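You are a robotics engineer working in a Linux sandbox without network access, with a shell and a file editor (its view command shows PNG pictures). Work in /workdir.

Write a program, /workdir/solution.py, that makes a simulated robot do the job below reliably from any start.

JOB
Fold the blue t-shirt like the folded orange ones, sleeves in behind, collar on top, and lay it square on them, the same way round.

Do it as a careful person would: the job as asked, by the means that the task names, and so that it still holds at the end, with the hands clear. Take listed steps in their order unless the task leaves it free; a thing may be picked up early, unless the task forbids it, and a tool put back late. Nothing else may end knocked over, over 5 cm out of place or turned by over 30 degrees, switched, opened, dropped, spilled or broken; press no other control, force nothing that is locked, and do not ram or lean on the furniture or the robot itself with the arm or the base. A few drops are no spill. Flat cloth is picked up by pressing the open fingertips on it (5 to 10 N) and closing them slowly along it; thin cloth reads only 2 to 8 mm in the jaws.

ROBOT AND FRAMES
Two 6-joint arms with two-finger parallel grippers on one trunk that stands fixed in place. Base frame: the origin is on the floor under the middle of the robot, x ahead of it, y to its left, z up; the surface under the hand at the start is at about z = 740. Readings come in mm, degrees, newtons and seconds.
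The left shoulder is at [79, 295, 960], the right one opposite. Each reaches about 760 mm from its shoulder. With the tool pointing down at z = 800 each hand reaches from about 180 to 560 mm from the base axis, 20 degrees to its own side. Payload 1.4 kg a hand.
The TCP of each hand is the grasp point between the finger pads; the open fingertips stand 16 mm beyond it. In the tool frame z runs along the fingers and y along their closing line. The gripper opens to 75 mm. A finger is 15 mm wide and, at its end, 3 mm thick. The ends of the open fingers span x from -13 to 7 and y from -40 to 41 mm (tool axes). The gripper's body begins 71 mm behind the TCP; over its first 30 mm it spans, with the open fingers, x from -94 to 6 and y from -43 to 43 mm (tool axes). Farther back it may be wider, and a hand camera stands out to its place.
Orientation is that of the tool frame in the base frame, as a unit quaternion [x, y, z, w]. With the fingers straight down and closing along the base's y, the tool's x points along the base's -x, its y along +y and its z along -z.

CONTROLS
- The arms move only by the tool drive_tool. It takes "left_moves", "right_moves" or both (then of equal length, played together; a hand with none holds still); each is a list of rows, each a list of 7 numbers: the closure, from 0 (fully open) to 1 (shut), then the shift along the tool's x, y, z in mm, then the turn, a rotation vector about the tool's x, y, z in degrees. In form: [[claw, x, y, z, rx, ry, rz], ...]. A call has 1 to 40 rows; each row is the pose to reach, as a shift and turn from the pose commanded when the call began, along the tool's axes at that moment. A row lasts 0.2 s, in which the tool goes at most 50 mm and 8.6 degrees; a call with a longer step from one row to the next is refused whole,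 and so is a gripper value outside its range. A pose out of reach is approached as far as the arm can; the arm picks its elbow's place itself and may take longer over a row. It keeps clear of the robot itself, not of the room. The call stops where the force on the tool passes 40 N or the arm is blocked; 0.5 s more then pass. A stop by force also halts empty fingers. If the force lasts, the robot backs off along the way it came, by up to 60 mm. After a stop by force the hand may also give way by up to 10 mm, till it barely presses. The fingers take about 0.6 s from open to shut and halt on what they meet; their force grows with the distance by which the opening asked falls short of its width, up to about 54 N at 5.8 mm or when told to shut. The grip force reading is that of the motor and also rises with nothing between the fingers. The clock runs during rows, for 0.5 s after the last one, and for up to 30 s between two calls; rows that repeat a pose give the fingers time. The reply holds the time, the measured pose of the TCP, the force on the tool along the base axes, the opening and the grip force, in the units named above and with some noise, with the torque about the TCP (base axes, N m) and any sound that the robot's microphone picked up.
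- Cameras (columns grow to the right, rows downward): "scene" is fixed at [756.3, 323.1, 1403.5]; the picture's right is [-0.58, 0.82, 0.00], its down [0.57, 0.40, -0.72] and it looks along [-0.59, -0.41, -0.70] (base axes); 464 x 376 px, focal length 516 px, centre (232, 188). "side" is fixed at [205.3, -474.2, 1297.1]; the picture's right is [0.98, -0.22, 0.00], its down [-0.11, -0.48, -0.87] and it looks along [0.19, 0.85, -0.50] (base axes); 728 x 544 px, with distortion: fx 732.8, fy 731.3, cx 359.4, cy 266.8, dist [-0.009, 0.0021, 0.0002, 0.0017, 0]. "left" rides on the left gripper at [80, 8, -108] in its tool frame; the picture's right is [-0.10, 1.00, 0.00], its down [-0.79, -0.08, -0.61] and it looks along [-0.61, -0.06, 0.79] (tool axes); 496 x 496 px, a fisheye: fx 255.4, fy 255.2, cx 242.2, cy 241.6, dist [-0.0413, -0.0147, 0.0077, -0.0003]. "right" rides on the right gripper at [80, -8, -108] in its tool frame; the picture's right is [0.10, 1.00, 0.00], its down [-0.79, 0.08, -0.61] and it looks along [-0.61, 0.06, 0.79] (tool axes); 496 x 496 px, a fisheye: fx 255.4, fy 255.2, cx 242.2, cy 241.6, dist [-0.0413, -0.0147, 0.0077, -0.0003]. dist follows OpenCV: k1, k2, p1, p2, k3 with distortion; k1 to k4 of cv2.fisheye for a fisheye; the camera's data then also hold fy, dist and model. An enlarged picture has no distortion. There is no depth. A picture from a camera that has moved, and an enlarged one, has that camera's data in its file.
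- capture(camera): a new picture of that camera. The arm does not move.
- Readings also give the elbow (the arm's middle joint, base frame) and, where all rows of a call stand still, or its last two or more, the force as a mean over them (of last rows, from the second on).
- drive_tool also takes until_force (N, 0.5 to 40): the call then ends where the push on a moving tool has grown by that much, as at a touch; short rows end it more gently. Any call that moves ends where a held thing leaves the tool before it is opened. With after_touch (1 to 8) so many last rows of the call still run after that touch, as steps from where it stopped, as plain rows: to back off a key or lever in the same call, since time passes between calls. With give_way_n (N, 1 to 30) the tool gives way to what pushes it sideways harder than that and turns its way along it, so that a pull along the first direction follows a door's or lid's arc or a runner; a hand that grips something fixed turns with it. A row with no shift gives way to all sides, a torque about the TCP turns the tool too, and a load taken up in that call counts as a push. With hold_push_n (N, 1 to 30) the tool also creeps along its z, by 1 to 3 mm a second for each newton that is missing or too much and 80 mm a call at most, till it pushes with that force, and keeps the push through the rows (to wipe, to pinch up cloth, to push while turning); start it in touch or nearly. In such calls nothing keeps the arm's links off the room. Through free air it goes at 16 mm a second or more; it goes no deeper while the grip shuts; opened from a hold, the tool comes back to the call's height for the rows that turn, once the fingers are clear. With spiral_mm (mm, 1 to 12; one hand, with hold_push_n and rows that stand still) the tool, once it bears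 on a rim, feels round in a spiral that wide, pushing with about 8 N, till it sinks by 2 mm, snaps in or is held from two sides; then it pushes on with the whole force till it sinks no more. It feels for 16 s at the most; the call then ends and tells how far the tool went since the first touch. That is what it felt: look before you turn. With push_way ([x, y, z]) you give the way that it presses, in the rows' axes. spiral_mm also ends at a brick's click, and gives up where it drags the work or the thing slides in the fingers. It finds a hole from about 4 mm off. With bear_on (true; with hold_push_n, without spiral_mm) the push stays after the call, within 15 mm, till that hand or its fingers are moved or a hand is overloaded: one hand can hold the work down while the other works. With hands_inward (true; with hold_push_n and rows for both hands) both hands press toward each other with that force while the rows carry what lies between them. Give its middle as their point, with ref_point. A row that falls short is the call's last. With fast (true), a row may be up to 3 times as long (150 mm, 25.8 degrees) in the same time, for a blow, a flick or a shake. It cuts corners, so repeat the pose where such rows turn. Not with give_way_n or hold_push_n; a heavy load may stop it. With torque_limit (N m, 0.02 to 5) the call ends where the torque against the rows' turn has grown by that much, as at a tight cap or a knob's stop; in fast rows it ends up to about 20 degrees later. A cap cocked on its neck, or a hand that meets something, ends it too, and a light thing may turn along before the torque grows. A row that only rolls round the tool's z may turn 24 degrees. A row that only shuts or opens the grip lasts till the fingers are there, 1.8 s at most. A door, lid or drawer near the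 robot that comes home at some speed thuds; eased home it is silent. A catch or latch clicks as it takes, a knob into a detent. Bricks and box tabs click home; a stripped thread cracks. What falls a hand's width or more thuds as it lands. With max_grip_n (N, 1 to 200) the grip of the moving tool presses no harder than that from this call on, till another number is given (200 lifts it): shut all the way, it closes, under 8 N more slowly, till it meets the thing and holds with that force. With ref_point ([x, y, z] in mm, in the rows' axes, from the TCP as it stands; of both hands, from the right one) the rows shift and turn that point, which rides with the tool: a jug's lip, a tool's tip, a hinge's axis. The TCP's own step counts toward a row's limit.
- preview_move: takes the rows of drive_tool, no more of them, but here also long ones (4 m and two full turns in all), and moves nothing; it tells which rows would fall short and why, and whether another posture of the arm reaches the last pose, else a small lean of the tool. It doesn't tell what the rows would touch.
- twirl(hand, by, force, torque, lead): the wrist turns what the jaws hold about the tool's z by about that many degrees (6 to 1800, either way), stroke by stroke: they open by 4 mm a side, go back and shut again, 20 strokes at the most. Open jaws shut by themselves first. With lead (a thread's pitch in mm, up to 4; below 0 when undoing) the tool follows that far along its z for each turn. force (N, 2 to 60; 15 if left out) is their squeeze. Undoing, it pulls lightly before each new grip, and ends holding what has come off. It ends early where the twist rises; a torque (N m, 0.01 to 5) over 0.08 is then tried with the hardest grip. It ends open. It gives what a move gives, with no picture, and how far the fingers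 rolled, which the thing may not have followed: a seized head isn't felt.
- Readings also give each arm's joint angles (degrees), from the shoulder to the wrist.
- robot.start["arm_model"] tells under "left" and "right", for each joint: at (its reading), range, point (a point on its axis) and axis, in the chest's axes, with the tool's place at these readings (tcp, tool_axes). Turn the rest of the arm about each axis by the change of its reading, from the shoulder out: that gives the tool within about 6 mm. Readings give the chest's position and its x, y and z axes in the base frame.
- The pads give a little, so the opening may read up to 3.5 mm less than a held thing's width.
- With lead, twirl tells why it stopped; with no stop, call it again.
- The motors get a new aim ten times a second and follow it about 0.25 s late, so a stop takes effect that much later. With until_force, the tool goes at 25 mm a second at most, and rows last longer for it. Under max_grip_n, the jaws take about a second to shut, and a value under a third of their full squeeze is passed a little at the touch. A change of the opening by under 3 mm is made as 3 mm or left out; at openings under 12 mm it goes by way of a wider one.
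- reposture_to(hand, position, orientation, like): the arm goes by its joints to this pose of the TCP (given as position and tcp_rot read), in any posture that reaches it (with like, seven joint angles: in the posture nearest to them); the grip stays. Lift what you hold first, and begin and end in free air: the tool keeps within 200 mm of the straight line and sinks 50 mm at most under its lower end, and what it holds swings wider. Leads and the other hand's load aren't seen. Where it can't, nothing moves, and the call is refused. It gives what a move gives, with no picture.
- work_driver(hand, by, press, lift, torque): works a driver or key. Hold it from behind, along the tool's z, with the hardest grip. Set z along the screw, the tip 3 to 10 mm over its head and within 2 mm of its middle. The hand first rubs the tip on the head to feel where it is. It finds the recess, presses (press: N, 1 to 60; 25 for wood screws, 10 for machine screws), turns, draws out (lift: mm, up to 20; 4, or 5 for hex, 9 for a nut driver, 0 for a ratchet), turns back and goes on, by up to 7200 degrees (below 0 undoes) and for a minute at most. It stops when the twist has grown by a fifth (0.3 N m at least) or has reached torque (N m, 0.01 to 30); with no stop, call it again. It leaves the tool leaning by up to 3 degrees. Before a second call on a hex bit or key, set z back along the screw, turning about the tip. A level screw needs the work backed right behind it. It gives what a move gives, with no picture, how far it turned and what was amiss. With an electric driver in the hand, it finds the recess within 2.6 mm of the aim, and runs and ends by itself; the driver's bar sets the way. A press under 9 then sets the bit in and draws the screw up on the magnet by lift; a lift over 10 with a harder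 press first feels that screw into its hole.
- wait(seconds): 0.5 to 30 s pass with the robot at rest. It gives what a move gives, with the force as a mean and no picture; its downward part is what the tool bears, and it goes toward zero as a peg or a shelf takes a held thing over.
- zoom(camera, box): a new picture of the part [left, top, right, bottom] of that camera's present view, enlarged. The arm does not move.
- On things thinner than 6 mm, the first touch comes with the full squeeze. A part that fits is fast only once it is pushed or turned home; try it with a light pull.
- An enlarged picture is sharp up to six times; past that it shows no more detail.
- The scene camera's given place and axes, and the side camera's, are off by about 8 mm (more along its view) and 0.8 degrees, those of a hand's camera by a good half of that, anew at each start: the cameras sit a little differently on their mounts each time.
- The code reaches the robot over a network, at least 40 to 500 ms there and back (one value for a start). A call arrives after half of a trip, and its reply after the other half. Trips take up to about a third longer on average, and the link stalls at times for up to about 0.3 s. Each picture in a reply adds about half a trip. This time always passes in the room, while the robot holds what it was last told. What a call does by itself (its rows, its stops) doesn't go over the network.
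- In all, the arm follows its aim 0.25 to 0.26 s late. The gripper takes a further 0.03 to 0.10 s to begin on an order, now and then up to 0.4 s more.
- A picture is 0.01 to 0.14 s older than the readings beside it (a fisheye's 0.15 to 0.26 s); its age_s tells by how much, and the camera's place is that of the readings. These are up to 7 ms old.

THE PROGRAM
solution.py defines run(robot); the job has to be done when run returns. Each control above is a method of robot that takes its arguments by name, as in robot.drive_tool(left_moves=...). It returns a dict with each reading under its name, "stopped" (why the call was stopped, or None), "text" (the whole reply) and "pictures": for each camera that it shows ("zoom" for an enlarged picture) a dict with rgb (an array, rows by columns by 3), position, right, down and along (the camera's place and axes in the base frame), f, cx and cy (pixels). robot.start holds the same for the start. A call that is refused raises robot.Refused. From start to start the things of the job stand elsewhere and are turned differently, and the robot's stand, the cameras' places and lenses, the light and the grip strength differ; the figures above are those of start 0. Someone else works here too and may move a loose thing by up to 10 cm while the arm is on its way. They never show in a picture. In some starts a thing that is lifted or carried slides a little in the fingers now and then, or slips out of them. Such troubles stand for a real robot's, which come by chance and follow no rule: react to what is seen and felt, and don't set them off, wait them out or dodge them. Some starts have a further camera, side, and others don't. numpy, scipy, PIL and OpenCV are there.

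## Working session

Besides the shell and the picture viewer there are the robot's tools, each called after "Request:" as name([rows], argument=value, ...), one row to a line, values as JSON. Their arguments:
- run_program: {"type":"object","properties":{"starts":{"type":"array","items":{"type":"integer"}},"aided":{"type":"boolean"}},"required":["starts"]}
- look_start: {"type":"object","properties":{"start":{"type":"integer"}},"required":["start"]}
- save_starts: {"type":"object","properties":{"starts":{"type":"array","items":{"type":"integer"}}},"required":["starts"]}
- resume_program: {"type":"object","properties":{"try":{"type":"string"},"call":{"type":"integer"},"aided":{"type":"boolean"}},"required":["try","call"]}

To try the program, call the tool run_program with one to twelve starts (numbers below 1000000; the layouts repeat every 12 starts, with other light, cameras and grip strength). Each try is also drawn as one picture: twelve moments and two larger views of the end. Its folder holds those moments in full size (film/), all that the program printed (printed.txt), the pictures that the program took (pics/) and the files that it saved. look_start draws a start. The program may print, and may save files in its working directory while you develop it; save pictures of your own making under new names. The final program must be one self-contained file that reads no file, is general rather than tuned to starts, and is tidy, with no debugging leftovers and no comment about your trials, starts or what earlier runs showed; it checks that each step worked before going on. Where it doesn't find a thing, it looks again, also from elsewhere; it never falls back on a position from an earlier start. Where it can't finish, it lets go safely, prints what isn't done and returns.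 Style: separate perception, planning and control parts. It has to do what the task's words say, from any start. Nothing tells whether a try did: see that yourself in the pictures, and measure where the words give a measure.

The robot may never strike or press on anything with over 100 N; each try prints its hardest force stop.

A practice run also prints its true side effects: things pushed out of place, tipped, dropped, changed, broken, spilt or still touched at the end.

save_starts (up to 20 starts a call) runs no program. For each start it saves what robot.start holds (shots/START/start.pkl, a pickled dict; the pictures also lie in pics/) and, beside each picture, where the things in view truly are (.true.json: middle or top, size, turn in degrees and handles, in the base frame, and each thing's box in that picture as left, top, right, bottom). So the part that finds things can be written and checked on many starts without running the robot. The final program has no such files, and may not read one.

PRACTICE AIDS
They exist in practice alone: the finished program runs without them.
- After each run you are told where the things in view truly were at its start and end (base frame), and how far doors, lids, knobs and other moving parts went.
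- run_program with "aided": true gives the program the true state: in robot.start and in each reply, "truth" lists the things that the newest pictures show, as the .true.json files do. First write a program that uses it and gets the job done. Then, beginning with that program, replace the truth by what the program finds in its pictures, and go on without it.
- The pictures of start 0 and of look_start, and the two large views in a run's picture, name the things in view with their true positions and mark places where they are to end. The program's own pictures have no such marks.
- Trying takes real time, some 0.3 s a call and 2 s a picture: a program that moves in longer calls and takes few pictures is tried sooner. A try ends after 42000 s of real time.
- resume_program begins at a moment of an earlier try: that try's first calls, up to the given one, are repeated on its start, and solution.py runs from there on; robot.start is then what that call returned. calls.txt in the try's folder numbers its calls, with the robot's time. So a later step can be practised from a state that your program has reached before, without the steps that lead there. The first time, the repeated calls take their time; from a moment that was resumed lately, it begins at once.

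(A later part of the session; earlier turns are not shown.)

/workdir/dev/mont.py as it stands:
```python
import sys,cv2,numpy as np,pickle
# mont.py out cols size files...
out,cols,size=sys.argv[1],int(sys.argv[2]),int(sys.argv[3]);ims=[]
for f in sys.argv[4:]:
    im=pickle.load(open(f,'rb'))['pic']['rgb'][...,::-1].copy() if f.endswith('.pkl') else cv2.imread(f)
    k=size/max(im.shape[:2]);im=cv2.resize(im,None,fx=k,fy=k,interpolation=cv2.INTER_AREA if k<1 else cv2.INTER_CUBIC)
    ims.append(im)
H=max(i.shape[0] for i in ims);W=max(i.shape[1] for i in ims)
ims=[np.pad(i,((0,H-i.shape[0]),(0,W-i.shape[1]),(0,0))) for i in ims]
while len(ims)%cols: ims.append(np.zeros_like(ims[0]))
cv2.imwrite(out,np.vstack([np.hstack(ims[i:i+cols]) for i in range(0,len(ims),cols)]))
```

```bash
cd /workdir && cat src/b_vision.py; cat dev/trial.py dev/dbg.py
```

```text
# ======================================================================================
# Perception: cameras, colours and the calibration of the arms on the table's edges
# ======================================================================================

class Picture:
    """A picture of a hand's camera with its lens and the joint readings at which it was taken."""

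    def __init__(self, hand, data, joints):
        self.hand, self.joints = hand, joints
        self.rgb = np.asarray(data["rgb"])
        self.centre = np.array([data["cx"], data["cy"]])
        self.focal = np.array([data["f"], data.get("fy", data["f"])])
        self.fisheye = np.asarray(data["dist"]) if data.get("model") == "fisheye" else None
        self.position = self.axes = None
        self.colour = cv2.GaussianBlur(self.rgb.astype(np.float32), (0, 0), 0.8) + 2.0
        logs = np.log(self.colour)
        self.red_green = logs[..., 0] - logs[..., 1]
        self.green_blue = logs[..., 1] - logs[..., 2]
        self.brightness = self.colour.mean(2)

    def _stretch(self, angle):
        return 1 + sum(k * angle ** (2 * i + 2) for i, k in enumerate(self.fisheye))

    def camera_rays(self, pixels):
        xy = (np.asarray(pixels, float) + 0.5 - self.centre) / self.focal
        if self.fisheye is None:
            return unit(np.concatenate([xy, np.ones_like(xy[..., :1])], -1))
        radius = angle = norm(xy)[..., None]
        for _ in range(6):
            angle = radius / self._stretch(angle)
        return np.concatenate([unit(xy) * np.sin(angle), np.cos(angle)], -1)

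    def rays(self, pixels):
        return self.camera_rays(pixels) @ self.axes.T

    def project(self, points):
        """Pixels of these points; far outside the picture for points behind the lens."""
        local = (np.asarray(points, float) - self.position) @ self.axes
        angle = np.minimum(np.arctan2(norm(local[..., :2]), local[..., 2]), 1.4)[..., None]
        radius = np.tan(angle) if self.fisheye is None else angle * self._stretch(angle)
        return unit(local[..., :2]) * radius * self.focal + self.centre - 0.5

    def on_plane(self, pixels, z):
        rays = self.rays(pixels)
        reach = (z - self.position[2]) / np.minimum(rays[..., 2:], -1e-3)
        return (self.position + rays * reach)[..., :2]

    def box_around(self, points, margin=14):
        """The square part of the picture that shows these points."""
        pixels, size = self.project(points), min(self.rgb.shape[:2]) - 1
        low, high = pixels.min(0) - margin, pixels.max(0) + margin
        half = np.clip((high - low).max(), 90, size) / 2
        middle = np.clip((low + high) / 2, half, size - half)
        return [int(v) for v in (*(middle - half), *(middle + half))]

    def blue(self):
        return (self.red_green + self.green_blue < -0.42) & (self.red_green < -0.2)

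    def orange(self):
        return (self.red_green > 0.3) & (self.green_blue < 0.7) & (self.brightness > 25)

    def yellow(self):
        return (self.green_blue > 0.75) & (self.red_green > -0.05) & (self.red_green < 0.45)

    def to_blurred_edge(self, mask):
        """The mask, widened to where its colour has half faded into that around it."""
        inside, around = shrink(mask, 3), grow(mask, 9) & ~grow(mask, 5)
        if not inside.any() or not around.any():
            return mask
        tint = self.colour[..., 2] - self.colour[..., 0]
        own, other = np.median(tint[inside]), np.median(tint[around])
        return mask | (grow(mask, 4) & (abs(tint - own) < abs(tint - other)))

    def print_on(self, cloth):
        """The yellow and green print, where it borders on this cloth and lies within its bounds."""
        green = (self.red_green < -0.2) & (self.green_blue > 0.05) & (self.brightness > 35)
        labels, _ = ndimage.label(grow(shrink(self.yellow() | green, 1), 3))
        return np.isin(labels, labels[(labels > 0) & grow(shrink(cloth, 2), 4)]) & hulls(grow(shrink(cloth, 1), 3))

    def robot(self):
        grey = (abs(self.red_green) < 0.16) & (abs(self.green_blue) < 0.14)
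        return (grey & (self.brightness < 105)) | (self.brightness < 16)

    def white(self):
        return (abs(self.red_green) < 0.1) & (abs(self.green_blue) < 0.09)

    def table(self):
        """The largest smooth patch of the table's colour."""
        beige = ((self.green_blue > 0.13) & (self.green_blue < 0.5) & (self.red_green > -0.08)
                 & (self.red_green < 0.22) & (self.brightness > 85))
        core = largest_patch(shrink(beige, 4))
        if core.sum() < 1500:
            return np.zeros_like(core)
        logs = np.log(self.colour)
        slope = np.sqrt((cv2.Sobel(logs, -1, 1, 0) ** 2 + cv2.Sobel(logs, -1, 0, 1) ** 2).sum(2)) / 8
        alike = ((abs(self.red_green - np.median(self.red_green[core])) < 0.07)
                 & (abs(self.green_blue - np.median(self.green_blue[core])) < 0.11)
                 & (self.brightness > 0.6 * np.median(self.brightness[core])) & (slope < 0.035))
        return largest_patch(grow(shrink(alike, 2), 2))


def disc(radius):
    return cv2.getStructuringElement(cv2.MORPH_ELLIPSE, (2 * radius + 1, 2 * radius + 1))


def grow(mask, radius):
    return cv2.dilate(mask.astype(np.uint8), disc(radius)) > 0


def shrink(mask, radius):
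    return cv2.erode(mask.astype(np.uint8), disc(radius)) > 0


def largest_patch(mask):
    count, labels, stats, _ = cv2.connectedComponentsWithStats(mask.astype(np.uint8), connectivity=4)
    if count < 2:
        return np.zeros(mask.shape, bool)
    return labels == 1 + np.argmax(stats[1:, cv2.CC_STAT_AREA])


def hulls(mask):
    """The mask with each patch filled out to its convex hull."""
    image = mask.astype(np.uint8)
    for contour in cv2.findContours(image.copy(), cv2.RETR_EXTERNAL, cv2.CHAIN_APPROX_SIMPLE)[0]:
        cv2.fillConvexPoly(image, cv2.convexHull(contour), 1)
    return image > 0


def outer_contour(mask):
    """The longest outer contour of a mask as (column, row) pairs; empty if there is none."""
    contours, _ = cv2.findContours(mask.astype(np.uint8), cv2.RETR_EXTERNAL, cv2.CHAIN_APPROX_NONE)
    return max(contours, key=len)[:, 0].astype(float) if contours else np.zeros((0, 2))


def sample(image, pixels):
    """Values of an image at fractional (column, row) pixels, given as a two-dimensional array."""
    return cv2.remap(image.astype(np.float32), pixels.astype(np.float32), None, cv2.INTER_LINEAR)


def table_edge_rays(picture):
    """Rays, in the camera's axes, to the places where the table top meets the room."""
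    outline = outer_contour(picture.table())
    if len(outline) < 50:
        return np.zeros((0, 3))
    outline = ndimage.gaussian_filter1d(outline, 3, axis=0, mode="wrap")
    outward = left_of(unit(np.roll(outline, -3, 0) - np.roll(outline, 3, 0)))[::5]
    steps = np.arange(-4, 8.01, 0.25)
    probes = outline[::5, None] + outward[:, None] * steps[:, None]
    profile = sample(picture.colour, probes)
    change = norm(profile[:, 4:] - profile[:, :-4])
    best = change.argmax(1)
    edge = probes[np.arange(len(best)), best + 2]
    in_front = grow(shrink(picture.robot(), 1), 7) | grow(shrink(picture.blue() | picture.orange(), 2), 14)
    size = np.array(picture.rgb.shape[1::-1])
    good = ((change.max(1) > 5) & (best > 2) & (best < 40) & (sample(in_front, edge[None])[0] == 0)
            & (edge.min(1) > 6) & ((size - edge).min(1) > 7))
    return picture.camera_rays(edge[good])


@dataclass
class Rectangle:
    """A level rectangle, or many of one size: `length` runs along `angle`, `width` across it."""
    centre: np.ndarray
    angle: float
    length: float
    width: float

    @property
    def along(self):
        return heading(self.angle)

    def point(self, along, across):
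        return self.centre + along * self.along + across * left_of(self.along)

    def local(self, points):
        offsets = np.asarray(points)[..., :2] - self.centre
        return np.stack([(offsets * axis).sum(-1) for axis in (self.along, left_of(self.along))], -1)

    def corners(self):
        return np.array([self.point(i * self.length / 2, j * self.width / 2)
                         for i, j in ((-1, -1), (1, -1), (1, 1), (-1, 1))])

    def outside(self, points):
        """How far points lie outside the rectangle; negative inside."""
        over = abs(self.local(points)) - [self.length / 2, self.width / 2]
        return norm(np.maximum(over, 0)) + np.minimum(over.max(-1), 0)

    def pick(self, index):
        return replace(self, centre=self.centre[index], angle=self.angle[index])

    def facing(self, way):
        """The same rectangle, with its length along the side that points most nearly this way."""
        quarters = int(round(wrap(bearing(way) - self.angle) / 90))
        sides = (self.width, self.length) if quarters % 2 else (self.length, self.width)
        return Rectangle(self.centre, wrap(self.angle + 90 * quarters), *sides)

    @classmethod
    def around(cls, points):
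        centre, (length, width), angle = cv2.minAreaRect(np.asarray(points, np.float32))
        return cls(np.array(centre, float), angle, length, width)


class Calibration:
    """Each arm's joint offsets and camera seat, fitted so that all pictures agree on the table."""

    SPREAD = np.array([1.0, 0.5, 0.5, 2.5, 2.5, 2.5, 2.5, 2.5, 2.5, 0.35, 0.35, 0.35])

    def __init__(self, start):
        self.errors = {hand: np.zeros(12) for hand in HANDS}
        self.table = None
        self.sightings = []
        self.mounts = {}
        for hand in HANDS:
            data = start["pictures"][hand]
            axes = Rotation.from_quat(start[hand + "_tcp_rot"]).as_matrix()
            lens = Rotation.from_matrix(np.stack([data["right"], data["down"], data["along"]], 1))
            seat = axes.T @ (data["position"] - np.array(start[hand + "_position"])) - [0, 0, FINGERTIP]
            self.mounts[hand] = seat, axes.T @ lens.as_matrix()

    def true_pose(self, hand, readings):
        return pose_at(hand, bent_joints(hand, readings, self.errors[hand][:6]))

    def readings_for(self, hand, joints):
        """The motor readings at which the links truly stand at these joint angles."""
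        return 2 * joints - bent_joints(hand, joints, self.errors[hand][:6])

    def camera_pose(self, hand, readings, errors=None):
        errors = self.errors[hand] if errors is None else errors
        position, axes = tool_frame(hand, bent_joints(hand, readings, errors[:6]))
        seat, lens = self.mounts[hand]
        return position + axes @ (seat + errors[6:9]), axes @ lens @ rot_vector(errors[9:])

    def locate(self, picture):
        picture.position, picture.axes = self.camera_pose(picture.hand, picture.joints)
        return picture

    def fit(self, pictures):
        """Fit anew with these pictures added; returns the share of edge points that agree."""
        self.sightings += [(p.hand, p.joints, table_edge_rays(p)) for p in pictures]
        table = self.table or self._rough_table(pictures)
        spread = np.tile(self.SPREAD, 2)
        x = np.r_[table.centre, table.angle, table.length, table.width, *self.errors.values()]
        for tolerance in (1.0,) if self.table else (20.0, 6.0, 2.0, 1.0):
            def residuals(x):
                miss = self._misses(x) / tolerance
                return np.r_[0.4 * np.sign(miss) * np.sqrt(np.log1p(miss ** 2)), x[5:] / spread]
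            x = least_squares(residuals, x, x_scale=np.r_[10, 10, 1, 10, 10, spread], max_nfev=10).x
        self.table = Rectangle(x[:2], *x[2:5])
        self.errors = {"left": x[5:17], "right": x[17:]}
        return np.mean(abs(self._misses(x)) < 2.0)

    def _rough_table(self, pictures):
        grid = Grid((-900, -1400), (1500, 1400), 10.0)
        votes = sum(grid.warp(self.locate(p), p.table(), TABLE_Z) for p in pictures)
        outline = outer_contour(largest_patch(shrink(votes > 1.5, 2)))
        if len(outline) < 50:
            raise Failure("the table was not found")
        return Rectangle.around(grid.to_world(outline))

    def _misses(self, x):
        """By how many pixels each edge point misses the table's outline under the guess x."""
        corners = np.c_[Rectangle(x[:2], *x[2:5]).corners(), np.full(4, TABLE_Z)]
        misses = []
        for hand, joints, rays in self.sightings:
            position, axes = self.camera_pose(hand, joints, x[5:17] if hand == "left" else x[17:])
            towards = corners - position
            normals = unit(np.cross(np.roll(towards, -1, 0), towards))
            misses.append(255.0 * (rays @ (normals @ axes).T).min(1))
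        return np.concatenate(misses)


class Grid:
    """A map of the table from above: columns run along x, rows along y."""

    def __init__(self, low, high, cell):
        self.low, self.cell = np.array(low, float), cell
        columns, rows = np.ceil((np.array(high) - self.low) / cell).astype(int)
        self.shape = (rows, columns)
        self.points = self.to_world(np.stack(np.meshgrid(np.arange(columns), np.arange(rows)), -1))

    def to_world(self, cells):
        return self.low + self.cell * np.asarray(cells, float)

    def to_cells(self, points):
        return (np.asarray(points, float) - self.low) / self.cell

    def pixels(self, picture, z):
        return picture.project(np.dstack([self.points, np.full(self.shape, z)]))

    def warp(self, picture, image, z):
        return sample(image, self.pixels(picture, z))
"""dev wrapper: runs the job with logs, drawings and saved states"""
from dbg import *
import sol
from sol import *
from kit import mine
def mosaic(pictures,centre,z,half=380,cell=1.5):
    g=Grid(centre-half,centre+half,cell);best=np.full(g.shape,-1e9);im=np.zeros((*g.shape,3),np.float32)
    for p in pictures:
        px=g.pixels(p,z);ok=sample(~grow(shrink(p.robot(),2),4),px)>.9
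        w=np.where(ok,-norm(g.points-p.position[:2])*(1 if p.fisheye is not None else .3),-1e8);u=w>best;im[u]=sample(p.rgb,px)[u];best[u]=w[u]
    im=np.clip(im*1.25,0,255).astype(np.uint8)[...,::-1].transpose(1,0,2)[::-1,::-1].copy()
    return im,lambda P:np.round(g.shape[0]-1-g.to_cells(np.asarray(P)[...,:2])[...,::-1]).astype(np.int32)
def slim(p): return dict(hand=p.hand,joints=p.joints,rgb=p.rgb,cx=p.centre[0],cy=p.centre[1],f=p.focal[0],fy=p.focal[1],dist=p.fisheye,model='fisheye' if p.fisheye is not None else '',position=p.position,axes=p.axes)
def fat(d):
    p=Picture(d['hand'],d,d['joints']);p.position,p.axes=d['position'],d['axes'];return p
def f0(x): return np.round(x).astype(int).tolist()
def rect(r): return f'c{f0(r.centre)} a{r.angle:.1f} L{r.length:.0f} W{r.width:.0f}'
class View:
    "the newest top view, drawn on as plans are made"
    im=None
    @classmethod
    def save(c):
        if c.im is not None: cv2.imwrite(c.name,c.im)
    @classmethod
    def poly(c,P,col=(0,0,255),closed=True):
        if c.im is not None: cv2.polylines(c.im,[c.T(P)],closed,col,1);c.save()
    @classmethod
    def mark(c,p,t='',col=(0,255,0)):
        if c.im is not None: q=tuple(c.T(p).tolist());cv2.circle(c.im,q,3,col,-1);cv2.putText(c.im,t,(q[0]+5,q[1]-3),0,.45,col,1);c.save()
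    @classmethod
    def text(c,t):
        if c.im is not None: c.line+=16;cv2.putText(c.im,t,(4,c.line),0,.5,(0,0,0),3);cv2.putText(c.im,t,(4,c.line),0,.5,(255,255,255),1);c.save()
_Survey=sol.Survey
class Survey(_Survey):
    def __init__(s,pictures,*a): super().__init__(pictures,*a);s.pictures=pictures
sol.Survey=Survey
def wrapfn(owner,name,after):
    old=getattr(owner,name)
    def new(*a,**k): t=time.time();r=old(*a,**k);after(r,*a,**k);return r
    setattr(owner,name,new)
def said(*a): log('>>',*a)
def _lie(r,s,survey):
    said('lie score',round(s.spread.score),'origin',f0(s.spread.origin),'angle',round(s.spread.angle),'wings',round(s.wing(1),2),round(s.wing(-1),2),'face',survey.face_up);View.poly(s.spread.on_table(SHIRT));View.text(f'fit {s.spread.score:.0f}')
wrapfn(sol.Lie,'__init__',_lie)
def _spreading(r,s,lie,holds,start):
    h,poses,lay,col=r;said('HOLD',h.kind,round(h.cost,1),'rank',[id(x) for x in holds].index(id(h)),'gap',round(norm(h.spots[0]-h.spots[1])),'slack',h.slack,'lay',f0(lay.span.middle),lay.span.angle,round(lay.travel),round(lay.cost,1),col,'| first',[(x.kind,round(float(x.cost),1)) for x in holds[:5]]);View.text(f'{h.kind} {h.cost:.1f} {col or ""} {lay.travel:.0f}')
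wrapfn(sol.Planner,'spreading',_spreading)
wrapfn(sol.Planner,'packet_lay',lambda r,*a:said('packet lay',f0(r.span.middle),r.span.angle,round(r.travel),round(r.cost,1),f0(r.span.yaws)))
wrapfn(sol.Planner,'halving_poses',lambda r,s,span:None)
wrapfn(_Survey,'box',lambda r,s,up:(said('box',rect(r),'ragged',round(r.outside(s.outline).max()),round(r.outside(s.outline).min())),View.poly(r.corners(),(0,255,255)),View.text(rect(r))))
class Trial(Job):
    def __init__(s,robot):
        super().__init__(robot);s.robot=robot;s.k=0;s.step='start'
    def survey(s,poses,colour,heights):
        S=super().survey(poses,colour,heights);s.k+=1;b=blue(s.robot.truth);tag=f'{s.k:02d}_{s.step}_{colour.__name__}'
        pickle.dump(dict(pictures=[slim(p) for p in S.pictures],table=s.calibration.table,heights=heights,truth=s.robot.truth,pile=s.space.pile,laid=s.laid,yaw=bearing(mine(s.calibration,[1,0,0])),call=s.robot.n),open(f'look_{tag}.pkl','wb'))
        small=heights!=FLAT and s.step!='halve'
        View.im,View.T=mosaic(S.pictures,S.centre if S.found else np.array([450,0.]),TABLE_Z+heights[-1],*((200,.8) if small else (375,1.5)));View.name=f'top_{tag}.png';View.line=0;View.text(f's{start_no()} {tag}')
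        if S.found: View.poly(S.outline,(255,255,255))
        if colour is Picture.blue:
            if s.space.pile: View.poly(s.space.pile.corners(),(0,128,255))
            if b and 'own_corners' in b:
                for p,n in zip(b['own_corners']+[b['neck']],['H0','H1','S0','S1','N']): View.mark(mine(s.calibration,p),n,(0,255,255))
        said('LOOK',tag,'area',int(S.area),'print',int(S.print_area),'cut',S.cut_off,'centre',f0(S.centre) if S.found else None,{k:v for k,v in (b or {}).items() if k in('lies_open','top_z')});return S
    def pinch(s,poses,*a):
        for h,p in poses.items(): View.mark(p,h[0].upper())
        try: super().pinch(poses,*a)
        finally: said('pinch',*[(h[0],f0(p[[0,1,3,4]]),'err',f0((s.arms.pose(h)-p)[:3]),s.arms.opening(h)) for h,p in poses.items()])
    def pull_taut(s,span,height): r=super().pull_taut(span,height);said('taut',round(span.gap),'->',round(r));return r
    def tow(s,t):
        said('tow',t.hand,[(f0(p),round(h),round(float(w))) for p,h,w in t.stops]);View.poly(np.array([p for p,_,_ in t.stops]),(0,255,0),False);super().tow(t)
    def look_at_pile(s,*a): super().look_at_pile(*a);said('pile',rect(s.space.pile))
    def set_down(s): said('SET DOWN',traceback.format_exc(limit=-2));super().set_down()
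    def store(s,name):
        d={k:v for k,v in s.__dict__.items() if k not in('arms','robot','planner','space','store')};d.update(aims=s.arms.aims,row=s.arms.row,pile=s.space.pile,next=name)
        pickle.dump(d,open(f'state_{s.robot.n:03d}_{name}.pkl','wb'))
def stepper(name):
    def step(s,*a):
        if not a: s.store(name)
        s.step=name;said('STEP',name,'call',s.robot.n,'t',s.arms.reply['time_s']);return getattr(Job,name)(s,*a)
    step.__name__=name;setattr(Trial,name,step)
for n in ('spread','tuck','halve','stack','inspect'): stepper(n)
class Timeout(BaseException): pass
def trial(robot,state=None,limit=7200,cls=None):
    robot=Spy(robot);job=(cls or Trial)(robot);sol.print=lambda *a:said('PRINT',*a);t0=time.time();store=job.store
    def timed(name):
        store(name)
        if time.time()-t0>limit and name=='spread': raise Timeout
    job.store=timed
    try:
        if state:
            d=pickle.load(open(f'/workdir/runs/{state}.pkl','rb'));job.calibration=job.arms.calibration=job.space.calibration=d.pop('calibration')
            job.arms.aims,job.arms.row,job.space.pile,first=(d.pop(k) for k in('aims','row','pile','next'));job.__dict__.update(d);job.planner=Planner(job.space);robot.n=int(state.split('state_')[1][:3])
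            job.go_on(getattr(job,first))
        else: job.do()
        said('DONE')
    except Timeout: said('TIMEOUT')
    except Exception: said('FAILED',traceback.format_exc())
    said('END',robot.truth);print(open('log.txt').read().count('STEP'),'steps',[l for l in open('log.txt') if l.startswith('>> ') and l[3:7] in('DONE','TIME','FAIL')])
"""development wrapper: logs every call and saves pictures"""
import sys,os,time,pickle,traceback
sys.path.insert(0,'/workdir/dev')
import numpy as np
np.set_printoptions(precision=1,suppress=True,linewidth=200)
LOG=None
def log(*a):
    global LOG
    if LOG is None: LOG=open('log.txt','a')
    print(*a,file=LOG,flush=True)
def start_no(): return int(os.getcwd().split('start')[-1].split('_')[0])
def blue(truth):
    for t in truth or []:
        if t['name'].startswith('blue'): return t
class Spy:
    def __init__(s,robot):
        s.r=robot;s.start=robot.start;s.Refused=robot.Refused;s.n=0;s.last=robot.start;s.truth=robot.start.get('truth');s.t0=time.time();s.tag=''
    def __getattr__(s,name):
        def call(**kw):
            t=time.time();r=getattr(s.r,name)(**kw);s.n+=1
            if name=='preview_move':
                if 'every row' not in r['text']: log('PREVIEW',r['text'])
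                return r
            if blue(r.get('truth')): s.truth=r['truth']
            if name in('capture','zoom'):
                pic=dict(r['pictures']['zoom' if name=='zoom' else kw['camera']])
                pickle.dump({'pic':pic,'cam':kw['camera'],'read':{k:v for k,v in s.last.items() if k not in('pictures','arm_model')},'truth':r.get('truth')},open(f"shot_{s.n:03d}_{kw['camera']}{'_z' if name=='zoom' else ''}.pkl",'wb'))
                log(f"#{s.n} {name} {kw['camera']} real={time.time()-t:.0f}")
            else:
                if 'time_s' in r: s.last=r
                pickle.dump((s.n,name,kw,{k:v for k,v in r.items() if k!='pictures'}),open('calls.pkl','ab'))
                n=max([len(v) for k,v in kw.items() if k.endswith('_moves')]+[0])
                log(f"#{s.n} {name} t={r.get('time_s')} real={time.time()-t:.0f}/{time.time()-s.t0:.0f} rows={n}",{k:v for k,v in kw.items() if not k.endswith('_moves')} or '',
                    *[f"{h[0].upper()} {np.round(r[h+'_position']).astype(int).tolist()} F{np.round(r[h+'_force']).astype(int).tolist()} w{r[h+'_grip_width']}" for h in('left','right') if h+'_position' in r],r.get('stopped') or '')
                extra=[l for l in r['text'].split('\n') if l and not l.startswith(('left_','right_','time_s','chest','left joints','right joints','truth'))]
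                if extra: log('    TEXT',' | '.join(extra)[:400])
            return r
        return call
def draw(S,name,marks=(),polys=(),half=380):
    """top view mosaic: robot at the bottom, its left on the left"""
    import cv2,sol
    c=S.centre if S.found else np.array([450,50.]);g=sol.Grid(c-half,c+half,1.5);best=np.full(g.shape,-1e9);im=np.zeros((*g.shape,3),np.float32)
    for p in S.pictures:
        px=g.pixels(p,sol.CLOTH_Z);ok=sol.sample(~sol.grow(sol.shrink(p.robot(),2),4),px)>.9
        w=np.where(ok,-sol.norm(g.points-p.position[:2])*(1 if p.fisheye is not None else .5),-1e8);u=w>best;im[u]=sol.sample(p.rgb,px)[u];best[u]=w[u]
    im=np.clip(im*1.25,0,255).astype(np.uint8)[...,::-1].copy()
    T=lambda P:(g.shape[0]-1-g.to_cells(P)[...,::-1]).astype(np.int32)
    im=im.transpose(1,0,2)[::-1,::-1].copy()
    if S.found: cv2.polylines(im,[T(S.outline)],True,(255,255,255),1)
    for P in polys: cv2.polylines(im,[T(np.asarray(P))],True,(0,0,255),1)
    for p,t,col in marks:
        q=tuple(map(int,T(np.asarray(p)[:2])));cv2.circle(im,q,4,col,-1);cv2.putText(im,t,(q[0]+5,q[1]-3),0,.5,col,1)
    if name: cv2.imwrite(name,im)
    return im
```

```bash
cd /workdir && ls runs/018_start34 | grep -v shot_ | head -50; grep '>>' runs/018_start34/log.txt | cut -c1-220 | tail -32; python3 dev/mont.py /tmp/m.png 3 480 runs/018_start34/top_0[67]*.png runs/018_start35/top_0[89]*.png runs/018_start35/top_1[01]*.png
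```

```text
calls.pkl
calls.txt
film
film.png
log.txt
look_01_start_orange.pkl
look_02_spread_blue.pkl
look_03_spread_blue.pkl
look_04_spread_blue.pkl
look_05_tuck_blue.pkl
look_06_tuck_blue.pkl
look_07_halve_blue.pkl
look_08_halve_blue.pkl
look_09_spread_blue.pkl
look_10_spread_blue.pkl
look_11_spread_blue.pkl
look_12_spread_blue.pkl
look_13_spread_blue.pkl
look_14_spread_blue.pkl
pics
printed.txt
solution.py
state_028_spread.pkl
state_050_spread.pkl
state_066_spread.pkl
state_082_tuck.pkl
state_094_tuck.pkl
state_104_halve.pkl
state_116_halve.pkl
state_132_spread.pkl
state_148_spread.pkl
state_164_spread.pkl
state_180_spread.pkl
state_196_spread.pkl
state_208_spread.pkl
state_224_spread.pkl
top_01_start_orange.png
top_02_spread_blue.png
top_03_spread_blue.png
top_04_spread_blue.png
top_05_tuck_blue.png
top_06_tuck_blue.png
top_07_halve_blue.png
top_08_halve_blue.png
top_09_spread_blue.png
top_10_spread_blue.png
top_11_spread_blue.png
top_12_spread_blue.png
top_13_spread_blue.png
top_14_spread_blue.png
>> taut 277 -> 326
>> STEP spread call 148 t 205.4
>> LOOK 10_spread_blue area 107862 print 1950 cut False centre [398, 46] {'top_z': 779.0, 'lies_open': 0.62}
>> lie score 558 origin [410, 113] angle 86 wings 0.55 0.7 face False
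>> HOLD outline 5.1 rank 1 gap 386 slack True lay [300, 160] -5.0 385 3.4 None | first [('outline', 4.9), ('outline', 5.1), ('outline', 5.4), ('outline', 5.5), ('outline', 5.7)]
>> pinch ('l', [554, 160, -99, 0], 'err', [-11, 6, 0], 6.2) ('r', [263, -94, -51, 0], 'err', [-5, -5, 2], 4.3)
>> taut 382 -> 454
>> STEP spread call 164 t 229.6
>> LOOK 11_spread_blue area 77156 print 0 cut False centre [381, 175] {'top_z': 775.0, 'lies_open': 0.45}
>> lie score 456 origin [286, 203] angle 309 wings 0.15 0.8 face False
>> HOLD outline 5.6 rank 2 gap 363 slack True lay [300, 160] -5.0 385 3.4 None | first [('outline', 4.7), ('outline', 5.5), ('outline', 5.6), ('outline', 6.0), ('outline', 6.1)]
>> pinch ('l', [324, 408, 95, 0], 'err', [-6, 2, 0], 3.8) ('r', [459, 71, 98, 20], 'err', [-22, -10, 0], 5.4)
>> taut 359 -> 434
>> STEP spread call 180 t 252.6
>> LOOK 12_spread_blue area 95331 print 0 cut False centre [375, 122] {'top_z': 778.0, 'lies_open': 0.53}
>> lie score 421 origin [321, 146] angle 249 wings 0.02 0.82 face False
>> HOLD fold 3.0 rank 0 gap 355 slack True lay [300, 60] 0.0 362 0.0 None | first [('fold', 3.0), ('seam', 4.8), ('outline', 4.8), ('outline', 5.1), ('outline', 5.6)]
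>> pinch ('l', [471, 269, -110, 0], 'err', [-9, 4, 1], 3.5) ('r', [351, -65, 70, 0], 'err', [-12, -3, 1], 5.1)
>> taut 351 -> 412
>> STEP spread call 196 t 275.4
>> LOOK 13_spread_blue area 129206 print 0 cut False centre [396, 78] {'top_z': 783.0, 'lies_open': 0.72}
>> lie score 498 origin [418, 99] angle 90 wings 0.28 0.77 face False
>> HOLD fold 0.9 rank 0 gap 418 slack False lay [520, 200] 0.0 -362 0.0 None | first [('fold', 0.9), ('seam', 2.3), ('seam', 2.3), ('seam', 2.4), ('outline', 4.9)]
>> pinch ('l', [313, 295, 92, 0], 'err', [-9, -1, 2], 7.8) ('r', [324, -123, 92, 0], 'err', [-13, -5, 1], 3.5)
>> STEP spread call 208 t 295.6
>> LOOK 14_spread_blue area 87406 print 1912 cut False centre [434, 192] {'top_z': 786.0, 'lies_open': 0.5}
>> lie score 447 origin [509, 200] angle 279 wings 0.86 0.0 face False
>> HOLD fold 1.9 rank 0 gap 373 slack True lay [540, 140] -5.0 -362 0.0 None | first [('fold', 1.9), ('seam', 3.6), ('seam', 4.0), ('seam', 4.0), ('outline', 5.1)]
>> pinch ('l', [384, 368, 98, 0], 'err', [-3, 2, 1], 3.5) ('r', [436, -1, 98, 0], 'err', [-5, -3, -2], 3.8)
>> taut 369 -> 440
>> TIMEOUT
>> END [{'name': 'blue t-shirt', 'centre': [430.0, 194.0, 745.0], 'corners': [[245.0, 55.0, 740.0], [552.0, -14.0, 757.0], [566.0, 439.0, 750.0], [319.0, 456.0, 742.0]], 'top_z': 770.0, 'own_corners': [[339.0, 457.0, 748
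```

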